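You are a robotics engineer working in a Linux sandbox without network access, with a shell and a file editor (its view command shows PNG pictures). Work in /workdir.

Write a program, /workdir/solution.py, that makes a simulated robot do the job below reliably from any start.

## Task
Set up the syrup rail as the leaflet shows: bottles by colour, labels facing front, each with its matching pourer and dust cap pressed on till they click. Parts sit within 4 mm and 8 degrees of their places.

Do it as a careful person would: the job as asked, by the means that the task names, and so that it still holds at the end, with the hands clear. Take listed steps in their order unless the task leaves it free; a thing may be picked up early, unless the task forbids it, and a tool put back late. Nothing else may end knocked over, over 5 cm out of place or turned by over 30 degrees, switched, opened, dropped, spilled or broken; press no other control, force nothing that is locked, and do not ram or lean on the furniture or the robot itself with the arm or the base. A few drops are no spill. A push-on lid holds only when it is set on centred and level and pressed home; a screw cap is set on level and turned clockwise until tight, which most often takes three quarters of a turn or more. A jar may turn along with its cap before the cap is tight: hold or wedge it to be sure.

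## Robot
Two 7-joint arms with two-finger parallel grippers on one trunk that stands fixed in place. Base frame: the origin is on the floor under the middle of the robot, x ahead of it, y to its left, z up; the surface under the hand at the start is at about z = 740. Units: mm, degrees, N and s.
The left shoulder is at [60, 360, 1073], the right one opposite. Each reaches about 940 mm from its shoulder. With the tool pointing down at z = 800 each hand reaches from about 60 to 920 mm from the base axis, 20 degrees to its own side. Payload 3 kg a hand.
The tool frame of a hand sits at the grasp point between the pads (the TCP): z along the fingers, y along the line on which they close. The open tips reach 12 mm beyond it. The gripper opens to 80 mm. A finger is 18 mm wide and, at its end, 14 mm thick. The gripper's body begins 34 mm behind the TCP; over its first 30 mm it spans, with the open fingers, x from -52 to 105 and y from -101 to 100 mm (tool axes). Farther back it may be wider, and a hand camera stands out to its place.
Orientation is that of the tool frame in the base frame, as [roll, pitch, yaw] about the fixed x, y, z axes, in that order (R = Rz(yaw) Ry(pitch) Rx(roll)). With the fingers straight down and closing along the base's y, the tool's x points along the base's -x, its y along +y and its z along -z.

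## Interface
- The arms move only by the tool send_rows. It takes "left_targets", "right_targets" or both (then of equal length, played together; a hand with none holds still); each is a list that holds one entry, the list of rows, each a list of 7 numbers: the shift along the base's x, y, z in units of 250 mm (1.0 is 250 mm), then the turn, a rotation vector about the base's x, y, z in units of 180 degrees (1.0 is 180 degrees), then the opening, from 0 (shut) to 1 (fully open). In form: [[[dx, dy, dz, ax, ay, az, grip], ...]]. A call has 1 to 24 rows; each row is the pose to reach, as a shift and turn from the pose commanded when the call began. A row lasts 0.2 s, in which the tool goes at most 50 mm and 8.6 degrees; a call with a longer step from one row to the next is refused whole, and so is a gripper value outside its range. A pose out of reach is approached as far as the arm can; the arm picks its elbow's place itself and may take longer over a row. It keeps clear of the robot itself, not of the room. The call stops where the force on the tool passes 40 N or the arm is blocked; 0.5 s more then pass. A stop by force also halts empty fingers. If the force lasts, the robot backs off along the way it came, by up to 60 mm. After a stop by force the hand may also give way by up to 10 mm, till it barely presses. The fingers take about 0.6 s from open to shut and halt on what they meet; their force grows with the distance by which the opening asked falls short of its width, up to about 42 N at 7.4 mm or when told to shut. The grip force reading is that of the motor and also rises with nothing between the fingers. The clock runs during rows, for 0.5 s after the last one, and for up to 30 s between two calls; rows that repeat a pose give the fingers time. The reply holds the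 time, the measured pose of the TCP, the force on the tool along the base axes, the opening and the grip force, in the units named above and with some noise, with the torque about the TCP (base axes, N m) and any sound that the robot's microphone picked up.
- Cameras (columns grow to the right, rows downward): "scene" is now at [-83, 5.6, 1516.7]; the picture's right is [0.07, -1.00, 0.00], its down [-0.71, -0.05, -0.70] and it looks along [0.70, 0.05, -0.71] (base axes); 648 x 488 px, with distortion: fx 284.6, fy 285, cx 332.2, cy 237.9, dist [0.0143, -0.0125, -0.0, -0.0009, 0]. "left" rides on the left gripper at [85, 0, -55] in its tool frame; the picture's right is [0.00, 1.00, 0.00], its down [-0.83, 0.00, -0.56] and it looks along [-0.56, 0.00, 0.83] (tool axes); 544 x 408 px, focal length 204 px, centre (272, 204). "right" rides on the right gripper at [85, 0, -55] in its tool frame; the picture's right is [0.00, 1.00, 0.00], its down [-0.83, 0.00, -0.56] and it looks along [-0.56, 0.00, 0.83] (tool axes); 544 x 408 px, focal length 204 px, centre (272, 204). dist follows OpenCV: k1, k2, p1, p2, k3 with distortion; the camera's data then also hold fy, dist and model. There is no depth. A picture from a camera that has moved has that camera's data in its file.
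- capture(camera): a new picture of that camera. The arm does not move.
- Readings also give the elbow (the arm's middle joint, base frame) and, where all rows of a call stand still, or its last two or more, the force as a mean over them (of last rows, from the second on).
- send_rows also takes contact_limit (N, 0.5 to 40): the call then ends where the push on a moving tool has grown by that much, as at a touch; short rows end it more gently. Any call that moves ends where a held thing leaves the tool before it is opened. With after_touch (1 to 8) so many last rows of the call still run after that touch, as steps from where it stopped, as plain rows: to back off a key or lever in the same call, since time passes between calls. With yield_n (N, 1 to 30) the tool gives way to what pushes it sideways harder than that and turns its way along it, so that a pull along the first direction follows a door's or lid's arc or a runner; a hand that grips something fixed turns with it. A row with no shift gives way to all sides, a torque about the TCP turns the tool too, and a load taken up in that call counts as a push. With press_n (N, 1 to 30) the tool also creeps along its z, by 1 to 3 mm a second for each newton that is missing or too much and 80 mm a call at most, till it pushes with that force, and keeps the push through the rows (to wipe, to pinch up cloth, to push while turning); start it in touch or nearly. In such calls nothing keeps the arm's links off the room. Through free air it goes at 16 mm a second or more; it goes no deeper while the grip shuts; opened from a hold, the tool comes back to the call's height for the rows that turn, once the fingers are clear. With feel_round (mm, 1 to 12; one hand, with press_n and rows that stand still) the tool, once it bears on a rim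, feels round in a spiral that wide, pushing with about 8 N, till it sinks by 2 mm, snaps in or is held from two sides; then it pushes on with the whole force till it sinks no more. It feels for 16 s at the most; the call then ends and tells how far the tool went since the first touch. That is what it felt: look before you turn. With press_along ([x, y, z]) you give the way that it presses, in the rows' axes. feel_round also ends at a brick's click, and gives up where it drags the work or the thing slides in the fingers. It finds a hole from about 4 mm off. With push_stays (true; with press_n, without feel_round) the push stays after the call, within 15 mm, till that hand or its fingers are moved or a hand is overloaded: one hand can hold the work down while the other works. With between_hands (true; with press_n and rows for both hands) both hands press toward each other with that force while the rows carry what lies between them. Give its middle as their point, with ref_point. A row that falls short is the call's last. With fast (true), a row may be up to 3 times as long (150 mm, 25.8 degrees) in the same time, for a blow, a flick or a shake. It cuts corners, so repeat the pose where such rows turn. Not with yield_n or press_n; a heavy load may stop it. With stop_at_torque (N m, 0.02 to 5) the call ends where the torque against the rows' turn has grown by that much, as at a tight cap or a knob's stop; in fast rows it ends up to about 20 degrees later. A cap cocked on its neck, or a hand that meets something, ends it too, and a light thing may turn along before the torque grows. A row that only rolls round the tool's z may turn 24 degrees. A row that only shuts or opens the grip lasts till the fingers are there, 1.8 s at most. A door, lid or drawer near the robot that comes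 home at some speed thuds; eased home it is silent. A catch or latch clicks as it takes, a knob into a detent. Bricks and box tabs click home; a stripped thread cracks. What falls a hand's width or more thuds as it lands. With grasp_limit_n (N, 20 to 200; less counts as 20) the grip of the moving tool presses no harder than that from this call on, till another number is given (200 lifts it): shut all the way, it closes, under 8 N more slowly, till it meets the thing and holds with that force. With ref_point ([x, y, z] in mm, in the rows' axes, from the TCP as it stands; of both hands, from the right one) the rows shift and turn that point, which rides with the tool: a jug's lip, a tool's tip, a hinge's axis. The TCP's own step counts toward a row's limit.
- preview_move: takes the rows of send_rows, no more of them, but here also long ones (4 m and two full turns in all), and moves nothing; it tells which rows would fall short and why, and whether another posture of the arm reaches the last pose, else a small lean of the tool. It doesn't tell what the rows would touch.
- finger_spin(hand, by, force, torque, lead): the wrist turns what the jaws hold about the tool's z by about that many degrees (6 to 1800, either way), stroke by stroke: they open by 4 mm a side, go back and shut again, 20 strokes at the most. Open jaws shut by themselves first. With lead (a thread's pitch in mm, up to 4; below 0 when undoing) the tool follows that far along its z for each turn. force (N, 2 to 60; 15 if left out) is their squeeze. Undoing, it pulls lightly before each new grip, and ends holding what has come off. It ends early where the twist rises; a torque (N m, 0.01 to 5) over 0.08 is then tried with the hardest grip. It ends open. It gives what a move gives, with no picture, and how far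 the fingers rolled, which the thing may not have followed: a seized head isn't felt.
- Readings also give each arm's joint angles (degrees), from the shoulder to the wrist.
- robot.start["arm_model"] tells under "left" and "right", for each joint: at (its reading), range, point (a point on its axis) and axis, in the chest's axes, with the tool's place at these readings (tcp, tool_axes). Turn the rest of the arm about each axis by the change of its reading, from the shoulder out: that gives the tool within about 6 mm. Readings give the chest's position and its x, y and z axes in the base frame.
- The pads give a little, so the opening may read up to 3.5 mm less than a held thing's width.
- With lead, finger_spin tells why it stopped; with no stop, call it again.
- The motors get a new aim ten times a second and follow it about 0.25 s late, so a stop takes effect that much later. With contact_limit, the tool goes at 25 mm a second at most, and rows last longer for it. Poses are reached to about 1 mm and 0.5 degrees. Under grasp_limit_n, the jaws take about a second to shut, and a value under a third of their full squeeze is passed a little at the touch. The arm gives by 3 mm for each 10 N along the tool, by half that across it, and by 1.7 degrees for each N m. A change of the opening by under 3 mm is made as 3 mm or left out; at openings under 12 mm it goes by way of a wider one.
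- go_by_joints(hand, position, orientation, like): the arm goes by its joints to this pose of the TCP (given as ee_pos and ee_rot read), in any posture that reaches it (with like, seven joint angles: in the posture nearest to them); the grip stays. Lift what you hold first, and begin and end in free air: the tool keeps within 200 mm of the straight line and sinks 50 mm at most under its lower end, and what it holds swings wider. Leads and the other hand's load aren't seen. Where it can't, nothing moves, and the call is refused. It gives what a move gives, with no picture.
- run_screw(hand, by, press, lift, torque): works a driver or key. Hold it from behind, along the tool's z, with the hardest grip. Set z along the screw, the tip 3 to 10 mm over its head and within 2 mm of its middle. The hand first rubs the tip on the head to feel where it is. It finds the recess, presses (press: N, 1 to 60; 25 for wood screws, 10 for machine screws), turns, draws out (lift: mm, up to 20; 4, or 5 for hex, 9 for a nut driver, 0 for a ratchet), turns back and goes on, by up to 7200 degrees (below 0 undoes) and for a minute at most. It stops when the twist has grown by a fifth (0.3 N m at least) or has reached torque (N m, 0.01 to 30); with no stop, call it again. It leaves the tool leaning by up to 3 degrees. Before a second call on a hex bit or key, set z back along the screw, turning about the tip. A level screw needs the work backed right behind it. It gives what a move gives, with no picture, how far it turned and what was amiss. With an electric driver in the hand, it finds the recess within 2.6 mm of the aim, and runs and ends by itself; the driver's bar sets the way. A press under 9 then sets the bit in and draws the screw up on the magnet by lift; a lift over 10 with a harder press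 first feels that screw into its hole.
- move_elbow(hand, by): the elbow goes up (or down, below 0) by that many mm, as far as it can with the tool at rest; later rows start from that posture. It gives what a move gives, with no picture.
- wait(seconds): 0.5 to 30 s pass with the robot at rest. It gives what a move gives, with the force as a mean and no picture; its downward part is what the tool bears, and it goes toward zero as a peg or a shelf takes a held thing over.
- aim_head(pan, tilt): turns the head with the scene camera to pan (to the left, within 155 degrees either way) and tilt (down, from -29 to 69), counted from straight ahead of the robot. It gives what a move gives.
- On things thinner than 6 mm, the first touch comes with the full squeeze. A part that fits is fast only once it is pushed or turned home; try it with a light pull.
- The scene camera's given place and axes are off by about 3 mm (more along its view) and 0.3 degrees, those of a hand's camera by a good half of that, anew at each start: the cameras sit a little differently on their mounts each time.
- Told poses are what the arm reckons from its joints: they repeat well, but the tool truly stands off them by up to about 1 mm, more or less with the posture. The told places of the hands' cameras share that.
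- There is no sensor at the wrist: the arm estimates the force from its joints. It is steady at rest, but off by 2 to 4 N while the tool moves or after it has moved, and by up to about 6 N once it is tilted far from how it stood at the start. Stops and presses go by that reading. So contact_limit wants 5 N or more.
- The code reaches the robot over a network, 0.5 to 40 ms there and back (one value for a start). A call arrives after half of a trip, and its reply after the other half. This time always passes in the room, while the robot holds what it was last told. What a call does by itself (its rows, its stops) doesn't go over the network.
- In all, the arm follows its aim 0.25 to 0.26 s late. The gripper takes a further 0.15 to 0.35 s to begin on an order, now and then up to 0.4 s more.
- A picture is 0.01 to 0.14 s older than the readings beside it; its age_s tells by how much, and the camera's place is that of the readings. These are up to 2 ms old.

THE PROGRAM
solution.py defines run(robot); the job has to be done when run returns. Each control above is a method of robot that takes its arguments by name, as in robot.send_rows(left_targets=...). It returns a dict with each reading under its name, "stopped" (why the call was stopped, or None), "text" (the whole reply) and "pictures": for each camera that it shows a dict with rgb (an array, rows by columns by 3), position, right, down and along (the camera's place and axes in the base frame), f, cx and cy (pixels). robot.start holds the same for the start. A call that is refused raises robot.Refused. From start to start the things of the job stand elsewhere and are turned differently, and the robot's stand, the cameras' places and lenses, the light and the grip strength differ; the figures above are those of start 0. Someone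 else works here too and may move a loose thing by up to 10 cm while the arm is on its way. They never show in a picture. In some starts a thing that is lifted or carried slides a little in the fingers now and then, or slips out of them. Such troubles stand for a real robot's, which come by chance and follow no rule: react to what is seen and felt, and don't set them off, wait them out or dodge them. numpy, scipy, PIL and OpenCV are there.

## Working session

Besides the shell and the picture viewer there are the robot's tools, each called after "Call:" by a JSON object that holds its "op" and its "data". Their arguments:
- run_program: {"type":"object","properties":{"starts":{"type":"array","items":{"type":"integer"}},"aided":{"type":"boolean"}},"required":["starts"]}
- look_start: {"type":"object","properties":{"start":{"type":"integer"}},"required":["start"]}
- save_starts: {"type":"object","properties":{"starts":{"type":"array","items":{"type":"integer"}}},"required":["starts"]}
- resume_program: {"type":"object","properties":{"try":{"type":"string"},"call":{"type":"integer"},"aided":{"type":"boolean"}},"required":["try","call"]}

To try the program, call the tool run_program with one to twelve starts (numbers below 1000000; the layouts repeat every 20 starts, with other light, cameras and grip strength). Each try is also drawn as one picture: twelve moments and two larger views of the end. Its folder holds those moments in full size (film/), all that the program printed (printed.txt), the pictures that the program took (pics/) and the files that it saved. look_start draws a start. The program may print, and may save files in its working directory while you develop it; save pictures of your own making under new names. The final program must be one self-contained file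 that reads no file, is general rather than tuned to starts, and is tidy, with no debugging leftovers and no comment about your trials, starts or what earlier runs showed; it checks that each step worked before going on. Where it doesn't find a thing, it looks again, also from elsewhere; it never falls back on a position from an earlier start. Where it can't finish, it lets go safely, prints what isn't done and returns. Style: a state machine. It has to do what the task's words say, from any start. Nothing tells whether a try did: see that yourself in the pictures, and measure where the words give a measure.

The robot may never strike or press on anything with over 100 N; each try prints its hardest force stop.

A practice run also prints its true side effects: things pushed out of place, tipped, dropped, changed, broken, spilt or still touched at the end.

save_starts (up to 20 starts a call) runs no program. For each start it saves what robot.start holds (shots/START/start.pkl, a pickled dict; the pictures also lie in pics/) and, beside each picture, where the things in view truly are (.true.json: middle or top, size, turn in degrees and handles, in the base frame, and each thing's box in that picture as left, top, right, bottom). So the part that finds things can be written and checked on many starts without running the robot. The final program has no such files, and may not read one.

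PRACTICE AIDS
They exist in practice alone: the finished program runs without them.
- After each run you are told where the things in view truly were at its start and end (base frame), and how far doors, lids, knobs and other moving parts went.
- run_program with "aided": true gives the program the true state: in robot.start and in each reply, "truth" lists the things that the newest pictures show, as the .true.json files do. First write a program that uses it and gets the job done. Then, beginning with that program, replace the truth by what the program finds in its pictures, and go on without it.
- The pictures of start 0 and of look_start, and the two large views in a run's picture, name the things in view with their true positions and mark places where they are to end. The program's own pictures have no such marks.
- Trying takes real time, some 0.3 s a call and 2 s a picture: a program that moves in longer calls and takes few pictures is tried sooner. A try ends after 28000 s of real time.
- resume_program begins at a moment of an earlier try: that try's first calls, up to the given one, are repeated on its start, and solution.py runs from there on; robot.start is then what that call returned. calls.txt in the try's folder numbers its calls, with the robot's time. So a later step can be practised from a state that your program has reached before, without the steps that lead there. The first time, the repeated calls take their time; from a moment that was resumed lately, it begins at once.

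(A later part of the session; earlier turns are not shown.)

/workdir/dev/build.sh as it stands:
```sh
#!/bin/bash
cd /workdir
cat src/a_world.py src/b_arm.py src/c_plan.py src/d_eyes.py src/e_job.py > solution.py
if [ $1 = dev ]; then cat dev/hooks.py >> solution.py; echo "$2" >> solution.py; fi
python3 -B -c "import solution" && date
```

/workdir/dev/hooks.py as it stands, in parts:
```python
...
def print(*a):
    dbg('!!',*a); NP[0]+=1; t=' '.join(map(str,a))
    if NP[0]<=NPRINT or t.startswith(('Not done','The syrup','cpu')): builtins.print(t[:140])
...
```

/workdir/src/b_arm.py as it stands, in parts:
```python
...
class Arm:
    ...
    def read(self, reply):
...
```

View /workdir/runs/025_start137/film.png

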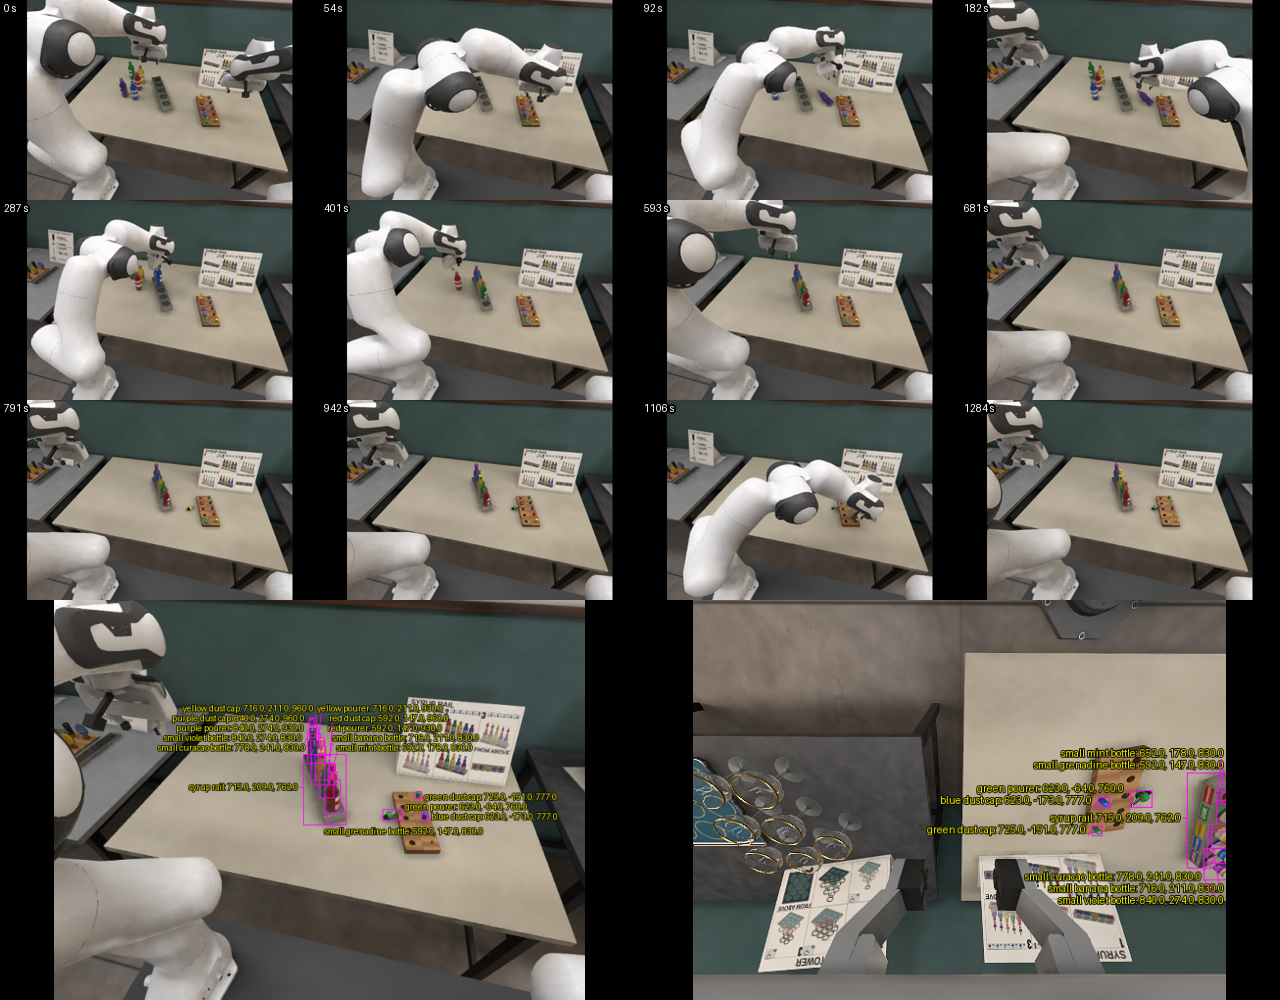

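```bash
cd /workdir; n=$(grep -n 'carry, blue pourer: the left arm' runs/025_start137/debug.txt | cut -d: -f1); sed -n "$((n-24)),$((n+8))p" runs/025_start137/debug.txt | cut -c1-260; echo; for k in 'grasp, purple pourer: the left' 'carry, yellow pourer: the right'; do n=$(grep -n "$k" runs/025_start129/debug.txt | cut -d: -f1); sed -n "$((n-18)),$((n+6))p" runs/025_start129/debug.txt | cut -c1-260; echo; done
```

```text
    #313 send l [ 388.1 -221.2  871.4] q [ 35  39  30  99 -24  49 -11] F [0.2 1.3 1.5] gap 80.1
    #314 send l [ 388.  -254.   859.5] q [ 38  45  29  91 -26  52 -14] F [-0.4  1.5  0.3] gap 80.1
    #315 move l [ 388.5 -254.2  859.4] q [ 41  43  25  91 -22  50 -16] F [ 0.1  1.5 -0.2] gap 80.1 left hand out of reach, approached as far as the arm can: row 1
    #316 picture left
      locate True blue pourer [ 390.9 -260.9  755.3] -93.6 d [1.8 0.4 0. ] ERR [-0.1  0.4  0.5] tilt 93 est 93 s 0.16 0.16 0.15 0.15 0.10 0.12 0.17 0.17 0.17 0.17 0.17 0.10 0.09 0.32 0.38 0.40 0.40 0.37 0.40 0.13
  [choose]
  [plan]
    #318 send l [ 389.1 -288.2  801.2] q [  33   65   45   74  -47   63 -168] F [1.  1.9 0.4] gap 80.1
    #319 send l [ 389.  -288.9  799.9] q [  33   65   46   74  -48   63 -174] F [0.9 1.9 0.1] gap 80.1
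    #320 move l [ 389.4 -289.9  799.8] q [  49   56   20   76  -21   55 -185] F [ 0.2  1.4 -0.4] gap 80.1 left hand out of reach, approached as far as the arm can: row 1
#321 t=563 blue pourer left pick [ 389.1 -289.8  754.5 -258.6    3.1] az 117 cost 71 
    #322 send l [ 389.4 -289.7  799.4] q [  49   56   20   76  -21   55 -185] F [ 0.1  1.3 -0.4] gap 28.2
    #323 picture left
      locate True blue pourer [ 391.  -261.3  755.3] -92.4 d [ 0.1 -0.4  0. ] ERR [ 0.3 -0.   0.5] tilt 93 est 93 s 0.40
      absent []  s 
  [grasp]
    #324 send l [ 389.2 -289.7  799. ] q [  49   56   20   75  -21   56 -184] F [ 0.4  1.  -0.4] gap 28.2
    #325 send l [ 389.4 -290.1  753.9] q [  50   61   19   72  -22   53 -184] F [ 0.3  1.9 -1.3] gap 28.2
    #326 send l [ 389.5 -289.9  754.2] q [  50   61   19   73  -22   53 -184] F [0.3 0.8 0.4] gap 8.4
    #327 send l [ 389.5 -290.1  799.5] q [  49   56   20   75  -21   56 -184] F [ 1.6  1.2 -1.2] gap 8.4
    #328 picture left
      locate_in_hand True blue pourer [ 383.3 -262.2  800.6] -77.4 d [0. 0. 0.] ERR [-0.3 -0.5  0.8] tilt 93 est 93 s 0.29 0.30 0.30 0.30 0.19 0.10 0.10 0.10
  [carry]
    #330 send l [427.7 -40.9 957.1] q [ 69  12 -14 121 -29  58 -57] F [2.4 0.4 2.7] gap 0.0 heard: thud stopped in row 20 (left hand): the held thing left the tool; the commanded pose is now the measured one
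!! carry, blue pourer: the left arm was stopped: stopped in row 20 (left hand): the held thing left the tool; the commanded pose is now the measured one
  [recover]
    #331 send l [427.7 -40.9 957. ] q [ 69  12 -14 121 -29  58 -57] F [ 2.9 -0.2  3.3] gap 27.9 heard: thud
    #332 send l [427.9 -40.5 996.8] q [ 68   9 -14 120 -29  63 -59] F [2.5 1.3 1.6] gap 27.9
    #333 send l [ 428.1  -41.1 1002.1] q [ 68   8 -14 119 -29  64 -59] F [2.5 0.  1.9] gap 27.9
    #334 picture left
      locate False blue pourer [411.9 -60.2 740. ] 50.5 d [0. 0. 0.] ERR [629.9 753.8 741.8] tilt 93 est 0 s 0.01
!! recover, blue pourer: not where it was
  [recover]

    #241 send l [ 269.9 -252.8  859.2] q [ 69  33   2 105  -2  42  87] F [ 0.1 -0.7 -1.4] gap 79.9
    #242 picture left
    #244 send l [ 286.  -224.6  859. ] q [ 51  31  18 110 -14  41   4] F [-0.2 -1.2 -2. ] gap 79.9
    #245 picture left
      locate True purple pourer [ 308.5 -248.3  755.3] 176.2 d [ 0.9 -0.1  0. ] ERR [-0.2 -0.3  0.5] tilt 93 est 93 s 0.13 0.09 0.19 0.19 0.14 0.10 0.15 0.39 0.39 0.39 0.14 0.10 0.17 0.18
  [choose]
  [plan]
    #247 send l [ 279.5 -246.1  799.6] q [ 70  39   1 106  -5  34  71] F [ 1.2  0.4 -0.1] gap 79.9
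#248 t=405 purple pourer left pick [ 279.6 -246.4  754.5   -3.8    3. ] az 81 cost 42 
    #249 send l [ 279.4 -246.3  799.7] q [ 70  39   1 106  -5  34  71] F [1.2 0.3 0.1] gap 27.7
    #250 picture left
      locate True purple pourer [ 308.4 -248.8  755.3] 175.8 d [-0.2 -0.5  0. ] ERR [-0.3 -0.7  0.5] tilt 93 est 93 s 0.40
      absent []  s 
  [grasp]
    #251 send l [ 279.4 -246.3  799.7] q [ 70  39   1 106  -5  34  71] F [1.3 0.4 0. ] gap 27.7
    #252 send l [ 279.3 -246.3  754.7] q [ 70  44   0 104  -6  31  71] F [ 0.5 -1.7  0.2] gap 27.7
    #253 send l [ 279.3 -246.3  754.6] q [ 70  44   0 104  -6  31  71] F [ 0.6 -1.3  0.2] gap 8.6
    #254 send l [ 279.6 -246.9  799.3] q [ 70  39   1 106  -6  34  71] F [-0.2 -1.3 -2.5] gap 0.0 stopped in row 5 (left hand): the held thing left the tool; the commanded pose is now the measured one
!! grasp, purple pourer: the left arm was stopped: stopped in row 5 (left hand): the held thing left the tool; the commanded pose is now the measured one
  [recover]
    #255 send l [ 279.6 -246.9  799.3] q [ 70  39   1 106  -6  34  71] F [-0.1 -1.3 -2.4] gap 28.1
    #256 send l [ 279.  -246.6  839.2] q [ 70  34   1 107  -5  38  70] F [ 0.  -1.  -3.3] gap 28.1
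    #257 send l [ 279.8 -247.   844.2] q [ 69  34   1 106  -5  39  70] F [ 0.8 -1.9 -1. ] gap 28.1
    #258 picture left
      locate False purple pourer [ 308.7 -249.   740. ] 175.8 d [0. 0. 0.] ERR [37.7 -3.   1.8] tilt 93 est 0 s 0.15

    #423 send l [ 401.8  496.2 1137.4] q [  8 -38 -24 142 -15  75 -20] F [-0.5 -1.8 -1.6] gap 79.9
    #424 send l [ 400.2  560.2 1159.8] q [  3 -34 -27 135 -15  77 -16] F [ 1.2 -2.4 -0.8] gap 79.9
    #425 move l [ 400.4  559.9 1160. ] q [ -3 -33 -23 135 -12  76 -19] F [ 1.1 -0.2 -1.2] gap 79.9 left hand out of reach, approached as far as the arm can: row 1
    #427 send r [ 406.9 -301.5  801.3] q [ -3  13  -3 155  82  49  16] F [-0.5 -0.2  1.3] gap 79.5
#428 t=726 yellow pourer right pick [ 407.2 -301.4  756.7  -98.8  -48. ] az 66 cost 74 
    #429 send r [ 407.1 -301.6  801.4] q [ -3  13  -3 155  82  49  16] F [-0.4 -0.4  1.2] gap 28.4
    #430 picture right
      locate True yellow pourer [ 412.3 -271.9  755.3] -95.8 d [0.6 0.9 0. ] ERR [1.7 0.5 0.5] tilt 93 est 93 s 0.43
      absent []  s 
  [grasp]
    #431 send r [ 409.  -300.2  801.4] q [ -3  14  -3 154  79  50  16] F [-0.1 -1.2  0.7] gap 28.4
    #432 send r [ 409.7 -300.5  756.7] q [ -3  23  -2 150  84  49   9] F [ 0.4 -0.5  1.7] gap 28.4
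    #433 send r [ 409.7 -300.5  756.8] q [ -3  23  -2 150  84  49   9] F [ 0.4 -0.6  2.1] gap 8.6
    #434 send r [ 409.1 -300.1  801.8] q [ -3  14  -3 154  79  50  16] F [ 0.2 -2.1 -0.4] gap 8.6
    #435 picture right
      locate_in_hand True yellow pourer [ 412.  -271.5  800.5] -95.8 d [0. 0. 0.] ERR [-0.6 -3.2  0.6] tilt 92 est 93 s 0.38 0.40 0.40 0.40 0.40 0.39 0.35 0.32
  [carry]
    #437 send r [ 466.  -163.7  863. ] q [ 16  10   5 140  30  42  46] F [-0.9 -1.9  0.3] gap 0.0 stopped in row 8 (right hand): the held thing left the tool; the commanded pose is now the measured one
!! carry, yellow pourer: the right arm was stopped: stopped in row 8 (right hand): the held thing left the tool; the commanded pose is now the measured one
  [recover]
    #438 send r [ 466.1 -163.9  862.9] q [ 16  10   5 140  30  42  46] F [-0.8 -2.   0.3] gap 28.1
    #439 send r [ 465.6 -163.9  903.1] q [ 16   4   4 140  28  47  49] F [0.3 1.2 0.2] gap 28.1
    #440 send r [ 466.6 -163.8  907.1] q [ 16   4   4 140  28  47  49] F [-0.2  0.  -0.2] gap 28.1
    #441 picture right
      locate False yellow pourer [ 449.7 -144.5  740. ] -49.9 d [0. 0. 0.] ERR [-43.3  57.5   1.8] tilt 93 est 0 s 0.05
```

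```bash
cd /workdir; grep -l 'left the tool' runs/*/debug.txt runs/*/printed.txt 2>/dev/null | while read f; do echo "$f: $(grep 'left the tool' $f | grep -v '^    #' | cut -c1-40 | sed 's/^!! //' | tr '\n' ';')"; done
```

```text
runs/012_start11/debug.txt: grasp, blue bottle: the left arm was ;
runs/012_start9/debug.txt: grasp, red bottle: the left arm was s;
runs/013_start16/debug.txt: grasp, red bottle: the left arm was s;
runs/015_start106/debug.txt: carry, purple cap: the right arm was ;
runs/020_start127/debug.txt: carry, blue bottle: the left arm was ;
runs/021_start127/debug.txt: grasp, blue bottle: the left arm was ;grasp, blue bottle: the left arm was ;grasp, red bottle: the left arm was s;
runs/022_start134/debug.txt: grasp, red bottle: the left arm was s;grasp, red bottle: the left arm was s;
runs/025_start127/debug.txt: grasp, purple bottle: the left arm wa;
runs/025_start129/debug.txt: grasp, purple pourer: the left arm wa;carry, yellow pourer: the right arm w;
runs/025_start137/debug.txt: carry, blue pourer: the left arm was ;
runs/012_start11/printed.txt: grasp, blue bottle: the left arm was sto;
runs/012_start9/printed.txt: grasp, red bottle: the left arm was stop;
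runs/013_start16/printed.txt: grasp, red bottle: the left arm was stop;
runs/015_start106/printed.txt: carry, purple cap: the right arm was sto;
runs/017_start201/printed.txt: grasp, red bottle: the left arm was stop;
runs/017_start202/printed.txt: grasp, yellow bottle: the left arm was s;
```

```bash
cd /workdir; cat > dev/grips.py <<'E'
import re,sys,glob
for f in sorted(glob.glob('runs/0[12][0-9]_start*/debug.txt')):
    if int(f[5:8])<19: continue
    L=open(f).read().split('\n')
    for i,l in enumerate(L):
        m=re.match(r'#\d+ t=\d+ (\w+ pourer) (\w+) pick \[(.*?)\]',l)
        if m:
            p=[float(x) for x in m.group(3).split()]
            seg=[]
            for k in L[i+1:i+60]:
                if re.match(r'#\d+ t=',k) or '[choose]' in k: break
                seg.append(k)
            gaps=[float(x) for k in seg for x in re.findall(r'gap ([\d.]+)',k) if float(x)<15]
            ev=[k[3:70] for k in seg if k.startswith('!!')]
            if p[2]<780 or len(sys.argv)>1: print(f[5:17],m.group(1),'z',p[2],'tilt',p[4],gaps[:5],ev[:1])
E
python3 dev/grips.py; python3 dev/grips.py all | grep 'z 79' | head -8
```

```text
019_start127 yellow pourer z 769.0 tilt 15.0 [] ['approach, yellow pourer: not where it was']
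019_start127 yellow pourer z 769.0 tilt 25.0 [] []
020_start127 yellow pourer z 754.5 tilt -0.0 [8.9, 8.9, 8.5, 8.5, 8.5] ['carry, yellow pourer: its place is not where it was']
020_start127 yellow pourer z 754.5 tilt -0.0 [8.5, 8.5, 8.5, 8.5, 8.5] ['carry, yellow pourer: its place is not where it was']
020_start127 yellow pourer z 755.9 tilt 15.0 [8.5, 8.5, 8.1, 8.1, 8.1] ['carry, yellow pourer: its place is not where it was']
020_start127 yellow pourer z 754.5 tilt -0.0 [8.5, 8.5, 8.5, 8.5, 8.5] ['carry, yellow pourer: its place is not where it was']
020_start127 yellow pourer z 755.9 tilt 15.0 [8.5, 8.5, 8.5, 8.5, 8.5] []
020_start127 green pourer z 754.5 tilt 0.0 [8.5, 8.5, 8.5, 8.5, 8.5] ['carry, green pourer: its place is not where it was']
020_start127 green pourer z 754.5 tilt 0.0 [8.5, 8.5, 8.5, 8.5, 8.5] ['carry, green pourer: its place is not where it was']
020_start127 green pourer z 754.5 tilt 0.0 [8.5, 8.5, 8.5, 8.5, 8.5] ['carry, green pourer: its place is not where it was']
020_start127 green pourer z 754.5 tilt 0.0 [8.5, 8.5, 8.9, 8.9, 8.9] ['carry, green pourer: its place is not where it was']
020_start127 green pourer z 754.5 tilt 0.0 [8.5, 8.5, 8.1, 8.1, 8.1] ['carry, green pourer: its place is not where it was']
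020_start127 green pourer z 754.5 tilt 0.0 [8.9, 8.5, 8.1, 8.1, 8.1] ['carry, green pourer: its place is not where it was']
020_start129 purple pourer z 754.5 tilt -0.0 [8.6, 8.6, 8.6, 8.6, 8.6] ['carry, purple pourer: its place is not where it was']
020_start129 purple pourer z 754.5 tilt 0.0 [8.6, 8.6, 8.6, 8.6, 8.6] ['carry, purple pourer: its place is not where it was']
020_start129 purple pourer z 754.5 tilt -0.0 [8.9, 8.9, 8.9, 8.9, 8.9] ['carry, purple pourer: its place is not where it was']
020_start129 purple pourer z 754.5 tilt -0.0 [8.6, 8.6, 8.6, 8.6, 8.6] ['carry, purple pourer: not seen in the hand']
020_start129 blue pourer z 754.5 tilt -0.0 [8.6, 8.6, 8.6, 8.6, 8.6] ['carry, blue pourer: its place is not where it was']
020_start129 purple pourer z 754.5 tilt -0.0 [8.2, 8.2, 8.2, 8.2, 8.2] ['carry, purple pourer: its place is not where it was']
020_start130 blue pourer z 754.5 tilt -0.0 [8.9, 8.9, 8.9, 8.9, 8.9] ['carry, blue pourer: its place is not where it was']
020_start130 blue pourer z 754.5 tilt -0.0 [8.6, 8.6, 8.9, 8.9, 8.9] ['carry, blue pourer: its place is not where it was']
020_start130 blue pourer z 754.5 tilt -0.0 [8.9, 8.9, 8.9, 8.9, 8.9] ['carry, blue pourer: its place is not where it was']
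020_start130 blue pourer z 754.5 tilt -0.0 [8.9, 8.9, 8.4, 8.4, 8.4] ['carry, blue pourer: its place is not where it was']
020_start130 blue pourer z 754.5 tilt -0.0 [8.9, 8.9, 8.9, 8.9, 8.9] ['carry, blue pourer: its place is not where it was']
020_start130 blue pourer z 754.5 tilt -0.0 [8.9, 8.9, 8.6, 8.6, 8.6] ['carry, blue pourer: its place is not where it was']
020_start130 red pourer z 755.9 tilt 15.0 [8.4, 8.4, 8.4, 8.4, 8.4] ['carry, red pourer: its place is not where it was']
020_start130 red pourer z 754.5 tilt -0.0 [8.9, 8.9, 8.6, 8.6, 8.6] ['carry, red pourer: its place is not where it was']
020_start130 red pourer z 754.5 tilt -0.0 [8.9, 8.9, 8.9, 8.9, 8.9] ['carry, red pourer: its place is not where it was']
020_start130 red pourer z 754.5 tilt -0.0 [8.9, 8.9, 8.9, 8.6, 8.6] ['carry, red pourer: its place is not where it was']
020_start130 red pourer z 754.5 tilt -0.0 [8.9, 8.9, 8.9, 8.9, 8.6] ['carry, red pourer: its place is not where it was']
020_start130 red pourer z 754.5 tilt -0.0 [8.6, 8.6, 8.9, 8.9, 8.9] ['carry, red pourer: its place is not where it was']
021_start127 yellow pourer z 756.2 tilt 18.0 [8.9, 8.9, 8.9, 8.9, 8.9] []
021_start129 purple pourer z 754.5 tilt -3.0 [8.6, 8.6, 8.6, 8.6, 8.6] []
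021_start129 blue pourer z 754.5 tilt 3.0 [8.6, 8.6, 8.6, 8.6, 8.6] []
021_start129 blue pourer z 754.5 tilt 3.0 [8.6, 8.6, 8.6, 8.6, 8.6] []
021_start129 blue pourer z 754.5 tilt 3.0 [8.6, 8.6, 8.6, 8.6, 8.6] []
021_start129 yellow pourer z 754.5 tilt 3.0 [8.6, 8.6, 8.6, 8.6, 8.6] []
021_start130 blue pourer z 754.5 tilt 3.0 [8.9, 8.9, 8.9, 8.9, 8.9] []
021_start130 red pourer z 754.5 tilt 3.1 [8.6, 8.6, 8.6, 8.6, 8.6] []
022_start132 red pourer z 756.2 tilt 18.0 [8.8, 8.8, 8.8, 8.8, 8.8] ['verify, red pourer: not where it was set down']
022_start132 red pourer z 754.5 tilt 3.0 [8.5, 8.5, 8.5, 8.5, 8.5] ['verify, red pourer: not where it was set down']
022_start132 red pourer z 754.5 tilt 3.0 [8.3, 8.3, 8.3, 8.3, 8.3] ['verify, red pourer: not where it was set down']
022_start132 red pourer z 754.5 tilt 3.1 [8.5, 8.5, 8.5, 8.5, 8.5] ['verify, red pourer: not where it was set down']
022_start134 blue pourer z 769.0 tilt 0.0 [] ['approach, blue pourer: not where it was']
022_start134 purple pourer z 754.5 tilt 3.0 [] ['approach, purple pourer: not where it was']
022_start135 green pourer z 769.0 tilt 0.0 [] ['approach, green pourer: not where it was']
023_start136 green pourer z 769.0 tilt -25.0 [] ['approach, green pourer: not where it was']
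024_start132 red pourer z 769.0 tilt -15.0 [] ['approach, red pourer: not where it was']
024_start135 green pourer z 769.0 tilt 0.0 [] ['approach, green pourer: not where it was']
024_start136 red pourer z 754.5 tilt 3.0 [] ['approach, red pourer: not where it was']
025_start127 yellow pourer z 754.5 tilt 3.0 [8.5, 8.5, 8.5, 8.5, 8.5] []
025_start127 green pourer z 756.7 tilt -48.0 [8.9, 8.9, 8.9, 8.9, 8.9] []
025_start129 purple pourer z 754.5 tilt 3.0 [8.6, 0.0] ['grasp, purple pourer: the left arm was stopped: stopped in row 5 (l']
025_start129 purple pourer z 754.5 tilt 3.0 [8.6, 8.6, 8.2, 8.2, 8.2] []
025_start129 blue pourer z 754.5 tilt 3.5 [8.6, 8.6, 8.6, 8.6, 8.6] []
025_start129 yellow pourer z 756.7 tilt -48.0 [8.6, 8.6, 0.0] ['carry, yellow pourer: the right arm was stopped: stopped in row 8 (']
025_start129 yellow pourer z 754.5 tilt 3.0 [8.6, 8.6, 8.6, 8.6, 8.6] []
025_start130 blue pourer z 756.2 tilt 18.0 [8.6, 8.6, 8.6, 8.6, 8.6] []
025_start130 red pourer z 754.5 tilt 3.0 [8.9, 8.9, 8.4, 8.4, 8.4] []
025_start137 blue pourer z 754.5 tilt 3.1 [8.4, 8.4, 0.0] ['carry, blue pourer: the left arm was stopped: stopped in row 20 (le']
025_start137 yellow pourer z 754.5 tilt 3.1 [8.4, 8.4, 8.4, 8.4, 8.4] []
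019_start126 red pourer z 793.0 tilt 0.0 [8.6, 8.6, 0.0] ['carry, red pourer: INJECTED drop at row 2']
019_start126 green pourer z 793.0 tilt 0.0 [8.6, 8.6, 8.6, 8.6, 8.6] []
019_start126 yellow pourer z 793.0 tilt 0.0 [9.0, 9.0, 9.0, 9.0, 9.0] []
019_start126 blue pourer z 793.0 tilt 0.0 [9.0, 9.0, 9.0, 9.0, 9.0] []
019_start126 purple pourer z 793.0 tilt 0.0 [9.0, 9.0, 9.0, 9.0, 9.0] []
019_start127 yellow pourer z 793.0 tilt 0.0 [8.9, 8.9, 0.0] ['carry, yellow pourer: INJECTED drop at row 2']
019_start127 blue pourer z 793.0 tilt 0.0 [8.9, 8.9, 8.9, 8.9, 8.9] []
019_start127 green pourer z 793.0 tilt 0.0 [9.2, 9.2, 0.0] ['carry, green pourer: INJECTED drop at row 2']
```

```bash
cd /workdir; dev/build.sh final; python3 -m pyflakes solution.py 2>&1 | head; python3 - <<'E'
import ast,re
src=open('/workdir/solution.py').read(); t=ast.parse(src)
names=[n.id for n in ast.walk(t) if isinstance(n,ast.Name)]+[n.attr for n in ast.walk(t) if isinstance(n,ast.Attribute)]
for n in ast.walk(t):
    if isinstance(n,(ast.FunctionDef,ast.ClassDef)) and n.name not in names and not n.name.startswith('__'): print('unref def',n.name)
    if isinstance(n,(ast.Import,ast.ImportFrom)):
        for a in n.names:
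            if (a.asname or a.name) not in names: print('unused import',a.name)
for n in t.body:
    if isinstance(n,ast.Assign):
        for x in ast.walk(n.targets[0]):
            if isinstance(x,ast.Name) and names.count(x.id)<2: print('unused const',x.id)
print(max(map(len,src.split('\n'))), len(src.split('\n')))
print(re.findall(r'(?i)truth|debug|pickle|open\(|trial|start \d',src))
E
```

```text
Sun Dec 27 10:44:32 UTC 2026
python3.13: No module named pyflakes
unref def survey
unref def search
unref def choose
unref def examine
unref def plan
unref def approach
unref def grasp
unref def carry
unref def insert
unref def release
unref def verify
unref def recover
unref def let_go
unref def inspect
unref def finish
120 1613
[]
```

Call:
{"op": "run_program", "data": {"starts": [210,211,212,213,214,215,216,217,218,219]}}

```text
start 210: the program ran to its end; ended at 656 s after 414 calls; force stops 0; side effects: none; picture: runs/026_start210/film.png
truly, at the start (base frame, mm): syrup rail middle [708.0, 101.0, 762.0], turned -89.0 degrees; small grenadine bottle middle [694.0, 332.0, 824.0], turned -67.0 degrees; small mint bottle middle [765.0, 475.0, 824.0], turned -101.0 degrees; small banana bottle middle [839.0, 332.0, 824.0], turned -160.0 degrees; small curacao bottle middle [601.0, 341.0, 824.0], turned -83.0 degrees; small violet bottle middle [623.0, 449.0, 824.0], turned -80.0 degrees; red pourer middle [699.0, -203.0, 780.0], turned -112.0 degrees; red dust cap middle [579.0, -222.0, 777.0], turned -112.0 degrees; green pourer middle [554.0, -145.0, 780.0], turned -112.0 degrees; green dust cap middle [724.0, -280.0, 777.0], turned -112.0 degrees; yellow pourer middle [747.0, -222.0, 780.0], turned -112.0 degrees; yellow dust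 cap middle [531.0, -202.0, 777.0], turned -112.0 degrees; blue pourer middle [602.0, -164.0, 780.0], turned -112.0 degrees; blue dust cap middle [627.0, -241.0, 777.0], turned -112.0 degrees; purple pourer middle [650.0, -183.0, 780.0], turned -112.0 degrees; purple dust cap middle [676.0, -260.0, 777.0], turned -112.0 degrees
truly, at the end (base frame, mm): syrup rail middle [708.0, 101.0, 762.0], turned -89.0 degrees; small grenadine bottle middle [707.0, 240.0, 830.0], turned -89.0 degrees; small mint bottle middle [708.0, 170.0, 830.0], turned -90.0 degrees; small banana bottle middle [709.0, 101.0, 830.0], turned -90.0 degrees; small curacao bottle middle [710.0, 29.0, 830.0], turned -87.0 degrees; small violet bottle middle [711.0, -39.0, 830.0], turned -89.0 degrees; red pourer middle [707.0, 240.0, 930.0], turned 114.0 degrees; red dust cap middle [707.0, 240.0, 960.0], turned -81.0 degrees; green pourer middle [708.0, 170.0, 930.0], turned -110.0 degrees; green dust cap middle [708.0, 170.0, 960.0], turned 84.0 degrees; yellow pourer middle [709.0, 101.0, 930.0], turned 39.0 degrees; yellow dust cap middle [709.0, 101.0, 960.0], turned -96.0 degrees; blue pourer middle [710.0, 29.0, 930.0], turned -95.0 degrees; blue dust cap middle [710.0, 29.0, 960.0], turned -95.0 degrees; purple pourer middle [711.0, -39.0, 930.0], turned -81.0 degrees; purple dust cap middle [711.0, -39.0, 960.0], turned -95.0 degrees
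grasp, green bottle: the left arm was stopped: stopped in row 5 (left hand): the held thing left the tool; the commanded pose is now the measured one
The syrup rail is set up.

start 211: the program ran to its end; ended at 550 s after 370 calls; force stops 0; side effects: none; picture: runs/026_start211/film.png
truly, at the start (base frame, mm): syrup rail middle [621.0, 109.0, 762.0], turned -93.0 degrees; small grenadine bottle middle [640.0, 350.0, 824.0], turned -65.0 degrees; small mint bottle middle [683.0, 475.0, 824.0], turned -144.0 degrees; small banana bottle middle [818.0, 253.0, 824.0], turned -62.0 degrees; small curacao bottle middle [434.0, 294.0, 824.0], turned -110.0 degrees; small violet bottle middle [546.0, 396.0, 824.0], turned -42.0 degrees; red pourer middle [549.0, -149.0, 780.0], turned -65.0 degrees; red dust cap middle [481.0, -249.0, 777.0], turned -65.0 degrees; green pourer middle [408.0, -214.0, 780.0], turned -65.0 degrees; green dust cap middle [622.0, -184.0, 777.0], turned -65.0 degrees; yellow pourer middle [597.0, -128.0, 780.0], turned -65.0 degrees; yellow dust cap middle [433.0, -271.0, 777.0], turned -65.0 degrees; blue pourer middle [455.0, -193.0, 780.0], turned -65.0 degrees; blue dust cap middle [528.0, -227.0, 777.0], turned -65.0 degrees; purple pourer middle [502.0, -171.0, 780.0], turned -65.0 degrees; purple dust cap middle [575.0, -206.0, 777.0], turned -65.0 degrees
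truly, at the end (base frame, mm): syrup rail middle [621.0, 109.0, 762.0], turned -93.0 degrees; small grenadine bottle middle [631.0, 247.0, 830.0], turned -94.0 degrees; small mint bottle middle [627.0, 178.0, 830.0], turned -95.0 degrees; small banana bottle middle [621.0, 107.0, 830.0], turned -94.0 degrees; small curacao bottle middle [618.0, 37.0, 830.0], turned -94.0 degrees; small violet bottle middle [614.0, -32.0, 830.0], turned -94.0 degrees; red pourer middle [631.0, 247.0, 930.0], turned -39.0 degrees; red dust cap middle [631.0, 247.0, 960.0], turned -25.0 degrees; green pourer middle [627.0, 178.0, 930.0], turned -54.0 degrees; green dust cap middle [627.0, 178.0, 960.0], turned 65.0 degrees; yellow pourer middle [621.0, 107.0, 930.0], turned -68.0 degrees; yellow dust cap middle [621.0, 107.0, 960.0], turned -69.0 degrees; blue pourer middle [618.0, 37.0, 930.0], turned -98.0 degrees; blue dust cap middle [618.0, 37.0, 960.0], turned -85.0 degrees; purple pourer middle [614.0, -32.0, 930.0], turned -83.0 degrees; purple dust cap middle [614.0, -32.0, 960.0], turned -85.0 degrees
The syrup rail is set up.

start 212: the program ran to its end; ended at 610 s after 397 calls; force stops 0; side effects: none; picture: runs/026_start212/film.png
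truly, at the start (base frame, mm): syrup rail middle [716.0, 108.0, 762.0], turned -101.0 degrees; small grenadine bottle middle [548.0, 250.0, 824.0], turned -84.0 degrees; small mint bottle middle [796.0, 446.0, 824.0], turned -126.0 degrees; small banana bottle middle [856.0, 303.0, 824.0], turned -42.0 degrees; small curacao bottle middle [455.0, 314.0, 824.0], turned -35.0 degrees; small violet bottle middle [584.0, 471.0, 824.0], turned -38.0 degrees; red pourer middle [660.0, -152.0, 780.0], turned -87.0 degrees; red dust cap middle [560.0, -220.0, 777.0], turned -87.0 degrees; green pourer middle [505.0, -161.0, 780.0], turned -87.0 degrees; green dust cap middle [716.0, -211.0, 777.0], turned -87.0 degrees; yellow pourer middle [712.0, -149.0, 780.0], turned -87.0 degrees; yellow dust cap middle [508.0, -223.0, 777.0], turned -87.0 degrees; blue pourer middle [557.0, -158.0, 780.0], turned -87.0 degrees; blue dust cap middle [612.0, -217.0, 777.0], turned -87.0 degrees; purple pourer middle [609.0, -155.0, 780.0], turned -87.0 degrees; purple dust cap middle [664.0, -214.0, 777.0], turned -87.0 degrees
truly, at the end (base frame, mm): syrup rail middle [716.0, 108.0, 762.0], turned -101.0 degrees; small grenadine bottle middle [744.0, 244.0, 830.0], turned -102.0 degrees; small mint bottle middle [731.0, 175.0, 830.0], turned -101.0 degrees; small banana bottle middle [717.0, 107.0, 830.0], turned -103.0 degrees; small curacao bottle middle [704.0, 39.0, 830.0], turned -102.0 degrees; small violet bottle middle [689.0, -32.0, 830.0], turned -102.0 degrees; red pourer middle [744.0, 244.0, 930.0], turned 83.0 degrees; red dust cap middle [744.0, 244.0, 960.0], turned -52.0 degrees; green pourer middle [731.0, 175.0, 930.0], turned -97.0 degrees; green dust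 cap middle [731.0, 175.0, 960.0], turned 98.0 degrees; yellow pourer middle [717.0, 107.0, 930.0], turned 112.0 degrees; yellow dust cap middle [717.0, 107.0, 960.0], turned -68.0 degrees; blue pourer middle [704.0, 39.0, 930.0], turned -84.0 degrees; blue dust cap middle [704.0, 39.0, 960.0], turned -69.0 degrees; purple pourer middle [689.0, -32.0, 930.0], turned -114.0 degrees; purple dust cap middle [689.0, -32.0, 960.0], turned -75.0 degrees
The syrup rail is set up.

start 213: the program ran to its end; ended at 521 s after 359 calls; force stops 0; side effects: none; picture: runs/026_start213/film.png
truly, at the start (base frame, mm): syrup rail middle [612.0, 82.0, 762.0], turned 171.0 degrees; small grenadine bottle middle [642.0, 204.0, 824.0], turned -86.0 degrees; small mint bottle middle [757.0, 345.0, 824.0], turned -114.0 degrees; small banana bottle middle [849.0, 178.0, 824.0], turned -93.0 degrees; small curacao bottle middle [531.0, 196.0, 824.0], turned -113.0 degrees; small violet bottle middle [631.0, 330.0, 824.0], turned -78.0 degrees; red pourer middle [566.0, -168.0, 780.0], turned -88.0 degrees; red dust cap middle [464.0, -233.0, 777.0], turned -88.0 degrees; green pourer middle [410.0, -173.0, 780.0], turned -88.0 degrees; green dust cap middle [620.0, -228.0, 777.0], turned -88.0 degrees; yellow pourer middle [618.0, -166.0, 780.0], turned -88.0 degrees; yellow dust cap middle [412.0, -235.0, 777.0], turned -88.0 degrees; blue pourer middle [462.0, -171.0, 780.0], turned -88.0 degrees; blue dust cap middle [516.0, -232.0, 777.0], turned -88.0 degrees; purple pourer middle [514.0, -170.0, 780.0], turned -88.0 degrees; purple dust cap middle [568.0, -230.0, 777.0], turned -88.0 degrees
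truly, at the end (base frame, mm): syrup rail middle [612.0, 82.0, 762.0], turned 171.0 degrees; small grenadine bottle middle [749.0, 60.0, 830.0], turned 171.0 degrees; small mint bottle middle [681.0, 71.0, 830.0], turned 170.0 degrees; small banana bottle middle [611.0, 82.0, 830.0], turned 171.0 degrees; small curacao bottle middle [543.0, 92.0, 830.0], turned 170.0 degrees; small violet bottle middle [473.0, 103.0, 830.0], turned 171.0 degrees; red pourer middle [749.0, 60.0, 930.0], turned -82.0 degrees; red dust cap middle [749.0, 60.0, 960.0], turned -66.0 degrees; green pourer middle [681.0, 71.0, 930.0], turned -82.0 degrees; green dust cap middle [681.0, 71.0, 960.0], turned -73.0 degrees; yellow pourer middle [611.0, 82.0, 930.0], turned -67.0 degrees; yellow dust cap middle [611.0, 82.0, 960.0], turned -73.0 degrees; blue pourer middle [543.0, 92.0, 930.0], turned -82.0 degrees; blue dust cap middle [543.0, 92.0, 960.0], turned -68.0 degrees; purple pourer middle [473.0, 103.0, 930.0], turned -82.0 degrees; purple dust cap middle [473.0, 103.0, 960.0], turned -59.0 degrees
The syrup rail is set up.

start 214: the program ran to its end; ended at 568 s after 373 calls; force stops 0; side effects: none; picture: runs/026_start214/film.png
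truly, at the start (base frame, mm): syrup rail middle [709.0, 25.0, 762.0], turned -98.0 degrees; small grenadine bottle middle [591.0, 196.0, 824.0], turned -43.0 degrees; small mint bottle middle [836.0, 421.0, 824.0], turned -136.0 degrees; small banana bottle middle [834.0, 213.0, 824.0], turned -110.0 degrees; small curacao bottle middle [466.0, 229.0, 824.0], turned -154.0 degrees; small violet bottle middle [619.0, 308.0, 824.0], turned -58.0 degrees; red pourer middle [745.0, -228.0, 780.0], turned -80.0 degrees; red dust cap middle [653.0, -308.0, 777.0], turned -80.0 degrees; green pourer middle [591.0, -256.0, 780.0], turned -80.0 degrees; green dust cap middle [807.0, -280.0, 777.0], turned -80.0 degrees; yellow pourer middle [796.0, -219.0, 780.0], turned -80.0 degrees; yellow dust cap middle [602.0, -317.0, 777.0], turned -80.0 degrees; blue pourer middle [642.0, -247.0, 780.0], turned -80.0 degrees; blue dust cap middle [705.0, -299.0, 777.0], turned -80.0 degrees; purple pourer middle [694.0, -238.0, 780.0], turned -80.0 degrees; purple dust cap middle [756.0, -289.0, 777.0], turned -80.0 degrees
truly, at the end (base frame, mm): syrup rail middle [709.0, 25.0, 762.0], turned -98.0 degrees; small grenadine bottle middle [731.0, 162.0, 830.0], turned -98.0 degrees; small mint bottle middle [721.0, 96.0, 830.0], turned -98.0 degrees; small banana bottle middle [710.0, 26.0, 830.0], turned -98.0 degrees; small curacao bottle middle [700.0, -43.0, 830.0], turned -98.0 degrees; small violet bottle middle [690.0, -113.0, 830.0], turned -98.0 degrees; red pourer middle [731.0, 162.0, 930.0], turned 122.0 degrees; red dust cap middle [731.0, 162.0, 960.0], turned 138.0 degrees; green pourer middle [721.0, 96.0, 930.0], turned 77.0 degrees; green dust cap middle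 [721.0, 96.0, 960.0], turned -44.0 degrees; yellow pourer middle [710.0, 26.0, 930.0], turned -58.0 degrees; yellow dust cap middle [710.0, 26.0, 960.0], turned -42.0 degrees; blue pourer middle [700.0, -43.0, 930.0], turned -58.0 degrees; blue dust cap middle [700.0, -43.0, 960.0], turned -57.0 degrees; purple pourer middle [690.0, -113.0, 930.0], turned -87.0 degrees; purple dust cap middle [690.0, -113.0, 960.0], turned -57.0 degrees
The syrup rail is set up.

start 215: the program ran to its end; ended at 643 s after 415 calls; force stops 0; side effects: none; picture: runs/026_start215/film.png
truly, at the start (base frame, mm): syrup rail middle [703.0, 141.0, 762.0], turned 96.0 degrees; small grenadine bottle middle [589.0, 276.0, 824.0], turned -68.0 degrees; small mint bottle middle [767.0, 509.0, 824.0], turned -126.0 degrees; small banana bottle middle [656.0, 401.0, 824.0], turned -48.0 degrees; small curacao bottle middle [570.0, 373.0, 824.0], turned -112.0 degrees; small violet bottle middle [632.0, 502.0, 824.0], turned -25.0 degrees; red pourer middle [699.0, -158.0, 780.0], turned -109.0 degrees; red dust cap middle [580.0, -183.0, 777.0], turned -109.0 degrees; green pourer middle [551.0, -107.0, 780.0], turned -109.0 degrees; green dust cap middle [727.0, -234.0, 777.0], turned -109.0 degrees; yellow pourer middle [748.0, -175.0, 780.0], turned -109.0 degrees; yellow dust cap middle [531.0, -166.0, 777.0], turned -109.0 degrees; blue pourer middle [600.0, -124.0, 780.0], turned -109.0 degrees; blue dust cap middle [629.0, -200.0, 777.0], turned -109.0 degrees; purple pourer middle [649.0, -141.0, 780.0], turned -109.0 degrees; purple dust cap middle [678.0, -217.0, 777.0], turned -109.0 degrees
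truly, at the end (base frame, mm): syrup rail middle [703.0, 141.0, 762.0], turned 96.0 degrees; small grenadine bottle middle [720.0, 0.0, 830.0], turned 96.0 degrees; small mint bottle middle [711.0, 70.0, 830.0], turned 96.0 degrees; small banana bottle middle [704.0, 140.0, 830.0], turned 96.0 degrees; small curacao bottle middle [697.0, 209.0, 830.0], turned 96.0 degrees; small violet bottle middle [689.0, 279.0, 830.0], turned 96.0 degrees; red pourer middle [720.0, 0.0, 930.0], turned -103.0 degrees; red dust cap middle [720.0, 0.0, 960.0], turned -90.0 degrees; green pourer middle [711.0, 70.0, 930.0], turned -103.0 degrees; green dust cap middle [711.0, 70.0, 960.0], turned -86.0 degrees; yellow pourer middle [704.0, 140.0, 930.0], turned 17.0 degrees; yellow dust cap middle [704.0, 140.0, 960.0], turned -90.0 degrees; blue pourer middle [697.0, 209.0, 930.0], turned -103.0 degrees; blue dust cap middle [697.0, 209.0, 960.0], turned 77.0 degrees; purple pourer middle [689.0, 279.0, 930.0], turned -103.0 degrees; purple dust cap middle [689.0, 279.0, 960.0], turned 107.0 degrees
The syrup rail is set up.

start 216: the program ran to its end; ended at 566 s after 376 calls; force stops 0; side effects: none; picture: runs/026_start216/film.png
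truly, at the start (base frame, mm): syrup rail middle [744.0, 167.0, 762.0], turned 2.0 degrees; small grenadine bottle middle [557.0, 275.0, 824.0], turned -62.0 degrees; small mint bottle middle [682.0, 488.0, 824.0], turned -113.0 degrees; small banana bottle middle [758.0, 311.0, 824.0], turned -92.0 degrees; small curacao bottle middle [418.0, 324.0, 824.0], turned 131.0 degrees; small violet bottle middle [559.0, 370.0, 824.0], turned 49.0 degrees; red pourer middle [605.0, -90.0, 780.0], turned -82.0 degrees; red dust cap middle [510.0, -166.0, 777.0], turned -82.0 degrees; green pourer middle [450.0, -111.0, 780.0], turned -82.0 degrees; green dust cap middle [665.0, -144.0, 777.0], turned -82.0 degrees; yellow pourer middle [656.0, -83.0, 780.0], turned -82.0 degrees; yellow dust cap middle [459.0, -173.0, 777.0], turned -82.0 degrees; blue pourer middle [502.0, -104.0, 780.0], turned -82.0 degrees; blue dust cap middle [562.0, -159.0, 777.0], turned -82.0 degrees; purple pourer middle [553.0, -97.0, 780.0], turned -82.0 degrees; purple dust cap middle [613.0, -151.0, 777.0], turned -82.0 degrees
truly, at the end (base frame, mm): syrup rail middle [745.0, 167.0, 762.0], turned 2.0 degrees; small grenadine bottle middle [606.0, 161.0, 830.0], turned 2.0 degrees; small mint bottle middle [676.0, 164.0, 830.0], turned 4.0 degrees; small banana bottle middle [746.0, 166.0, 830.0], turned 2.0 degrees; small curacao bottle middle [816.0, 169.0, 830.0], turned 4.0 degrees; small violet bottle middle [886.0, 173.0, 830.0], turned 3.0 degrees; red pourer middle [606.0, 161.0, 930.0], turned -50.0 degrees; red dust cap middle [606.0, 161.0, 960.0], turned -49.0 degrees; green pourer middle [676.0, 164.0, 930.0], turned -49.0 degrees; green dust cap middle [676.0, 164.0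, 960.0], turned -49.0 degrees; yellow pourer middle [746.0, 166.0, 930.0], turned -65.0 degrees; yellow dust cap middle [746.0, 166.0, 960.0], turned -67.0 degrees; blue pourer middle [816.0, 169.0, 930.0], turned -65.0 degrees; blue dust cap middle [816.0, 169.0, 960.0], turned -66.0 degrees; purple pourer middle [886.0, 173.0, 930.0], turned 115.0 degrees; purple dust cap middle [886.0, 173.0, 960.0], turned -125.0 degrees
The syrup rail is set up.

start 217: the program ran to its end; ended at 592 s after 388 calls; force stops 0; side effects: none; picture: runs/026_start217/film.png
truly, at the start (base frame, mm): syrup rail middle [715.0, 209.0, 762.0], turned 27.0 degrees; small grenadine bottle middle [740.0, 400.0, 824.0], turned -65.0 degrees; small mint bottle middle [867.0, 502.0, 824.0], turned -151.0 degrees; small banana bottle middle [824.0, 401.0, 824.0], turned -76.0 degrees; small curacao bottle middle [631.0, 391.0, 824.0], turned -94.0 degrees; small violet bottle middle [643.0, 479.0, 824.0], turned 178.0 degrees; red pourer middle [661.0, -101.0, 780.0], turned -78.0 degrees; red dust cap middle [572.0, -184.0, 777.0], turned -78.0 degrees; green pourer middle [508.0, -134.0, 780.0], turned -78.0 degrees; green dust cap middle [725.0, -151.0, 777.0], turned -78.0 degrees; yellow pourer middle [712.0, -91.0, 780.0], turned -78.0 degrees; yellow dust cap middle [521.0, -194.0, 777.0], turned -78.0 degrees; blue pourer middle [559.0, -123.0, 780.0], turned -78.0 degrees; blue dust cap middle [623.0, -173.0, 777.0], turned -78.0 degrees; purple pourer middle [610.0, -112.0, 780.0], turned -78.0 degrees; purple dust cap middle [674.0, -162.0, 777.0], turned -78.0 degrees
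truly, at the end (base frame, mm): syrup rail middle [715.0, 209.0, 762.0], turned 27.0 degrees; small grenadine bottle middle [591.0, 146.0, 830.0], turned 27.0 degrees; small mint bottle middle [655.0, 177.0, 830.0], turned 27.0 degrees; small banana bottle middle [717.0, 209.0, 830.0], turned 28.0 degrees; small curacao bottle middle [778.0, 243.0, 830.0], turned 27.0 degrees; small violet bottle middle [841.0, 272.0, 830.0], turned 27.0 degrees; red pourer middle [591.0, 146.0, 930.0], turned -51.0 degrees; red dust cap middle [591.0, 146.0, 960.0], turned -62.0 degrees; green pourer middle [655.0, 177.0, 930.0], turned -51.0 degrees; green dust cap middle [655.0, 177.0, 960.0], turned 93.0 degrees; yellow pourer middle [717.0, 209.0, 930.0], turned -66.0 degrees; yellow dust cap middle [717.0, 209.0, 960.0], turned -67.0 degrees; blue pourer middle [778.0, 243.0, 930.0], turned -52.0 degrees; blue dust cap middle [778.0, 243.0, 960.0], turned -52.0 degrees; purple pourer middle [841.0, 272.0, 930.0], turned -52.0 degrees; purple dust cap middle [841.0, 272.0, 960.0], turned -7.0 degrees
The syrup rail is set up.

start 218: the program ran to its end; ended at 561 s after 378 calls; force stops 0; side effects: none; picture: runs/026_start218/film.png
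truly, at the start (base frame, mm): syrup rail middle [678.0, 61.0, 762.0], turned -164.0 degrees; small grenadine bottle middle [651.0, 259.0, 824.0], turned 171.0 degrees; small mint bottle middle [757.0, 344.0, 824.0], turned -117.0 degrees; small banana bottle middle [844.0, 235.0, 824.0], turned -64.0 degrees; small curacao bottle middle [425.0, 129.0, 824.0], turned -141.0 degrees; small violet bottle middle [547.0, 258.0, 824.0], turned -97.0 degrees; red pourer middle [628.0, -160.0, 780.0], turned -71.0 degrees; red dust cap middle [550.0, -252.0, 777.0], turned -71.0 degrees; green pourer middle [480.0, -210.0, 780.0], turned -71.0 degrees; green dust cap middle [697.0, -202.0, 777.0], turned -71.0 degrees; yellow pourer middle [678.0, -143.0, 780.0], turned -71.0 degrees; yellow dust cap middle [500.0, -268.0, 777.0], turned -71.0 degrees; blue pourer middle [530.0, -193.0, 780.0], turned -71.0 degrees; blue dust cap middle [599.0, -235.0, 777.0], turned -71.0 degrees; purple pourer middle [579.0, -176.0, 780.0], turned -71.0 degrees; purple dust cap middle [648.0, -219.0, 777.0], turned -71.0 degrees
truly, at the end (base frame, mm): syrup rail middle [678.0, 61.0, 762.0], turned -164.0 degrees; small grenadine bottle middle [814.0, 100.0, 830.0], turned -164.0 degrees; small mint bottle middle [748.0, 80.0, 830.0], turned -165.0 degrees; small banana bottle middle [680.0, 62.0, 830.0], turned -165.0 degrees; small curacao bottle middle [611.0, 42.0, 830.0], turned -165.0 degrees; small violet bottle middle [545.0, 25.0, 830.0], turned -165.0 degrees; red pourer middle [814.0, 100.0, 930.0], turned -40.0 degrees; red dust cap middle [814.0, 100.0, 960.0], turned -55.0 degrees; green pourer middle [748.0, 80.0, 930.0], turned -85.0 degrees; green dust cap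 middle [748.0, 80.0, 960.0], turned 128.0 degrees; yellow pourer middle [680.0, 62.0, 930.0], turned -55.0 degrees; yellow dust cap middle [680.0, 62.0, 960.0], turned -54.0 degrees; blue pourer middle [611.0, 42.0, 930.0], turned -55.0 degrees; blue dust cap middle [611.0, 42.0, 960.0], turned -54.0 degrees; purple pourer middle [545.0, 25.0, 930.0], turned -56.0 degrees; purple dust cap middle [545.0, 25.0, 960.0], turned -55.0 degrees
The syrup rail is set up.

start 219: the program ran to its end; ended at 585 s after 383 calls; force stops 0; side effects: none; picture: runs/026_start219/film.png
truly, at the start (base frame, mm): syrup rail middle [690.0, 50.0, 762.0], turned -95.0 degrees; small grenadine bottle middle [626.0, 298.0, 824.0], turned -76.0 degrees; small mint bottle middle [751.0, 413.0, 824.0], turned -93.0 degrees; small banana bottle middle [854.0, 180.0, 824.0], turned -105.0 degrees; small curacao bottle middle [500.0, 163.0, 824.0], turned -89.0 degrees; small violet bottle middle [482.0, 332.0, 824.0], turned -42.0 degrees; red pourer middle [704.0, -244.0, 780.0], turned -91.0 degrees; red dust cap middle [599.0, -305.0, 777.0], turned -91.0 degrees; green pourer middle [548.0, -242.0, 780.0], turned -91.0 degrees; green dust cap middle [755.0, -307.0, 777.0], turned -91.0 degrees; yellow pourer middle [756.0, -245.0, 780.0], turned -91.0 degrees; yellow dust cap middle [547.0, -304.0, 777.0], turned -91.0 degrees; blue pourer middle [600.0, -243.0, 780.0], turned -91.0 degrees; blue dust cap middle [651.0, -306.0, 777.0], turned -91.0 degrees; purple pourer middle [652.0, -244.0, 780.0], turned -91.0 degrees; purple dust cap middle [703.0, -306.0, 777.0], turned -91.0 degrees
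truly, at the end (base frame, mm): syrup rail middle [690.0, 50.0, 762.0], turned -95.0 degrees; small grenadine bottle middle [703.0, 190.0, 830.0], turned -95.0 degrees; small mint bottle middle [697.0, 118.0, 830.0], turned -95.0 degrees; small banana bottle middle [692.0, 50.0, 830.0], turned -96.0 degrees; small curacao bottle middle [686.0, -18.0, 830.0], turned -96.0 degrees; small violet bottle middle [679.0, -90.0, 830.0], turned -95.0 degrees; red pourer middle [703.0, 190.0, 930.0], turned 114.0 degrees; red dust cap middle [703.0, 190.0, 960.0], turned 129.0 degrees; green pourer middle [697.0, 118.0, 930.0], turned -96.0 degrees; green dust cap middle [697.0, 118.0, 960.0], turned 99.0 degrees; yellow pourer middle [692.0, 50.0, 930.0], turned -66.0 degrees; yellow dust cap middle [692.0, 50.0, 960.0], turned -51.0 degrees; blue pourer middle [686.0, -18.0, 930.0], turned -81.0 degrees; blue dust cap middle [686.0, -18.0, 960.0], turned -66.0 degrees; purple pourer middle [679.0, -90.0, 930.0], turned -81.0 degrees; purple dust cap middle [679.0, -90.0, 960.0], turned -66.0 degrees
The syrup rail is set up.
```

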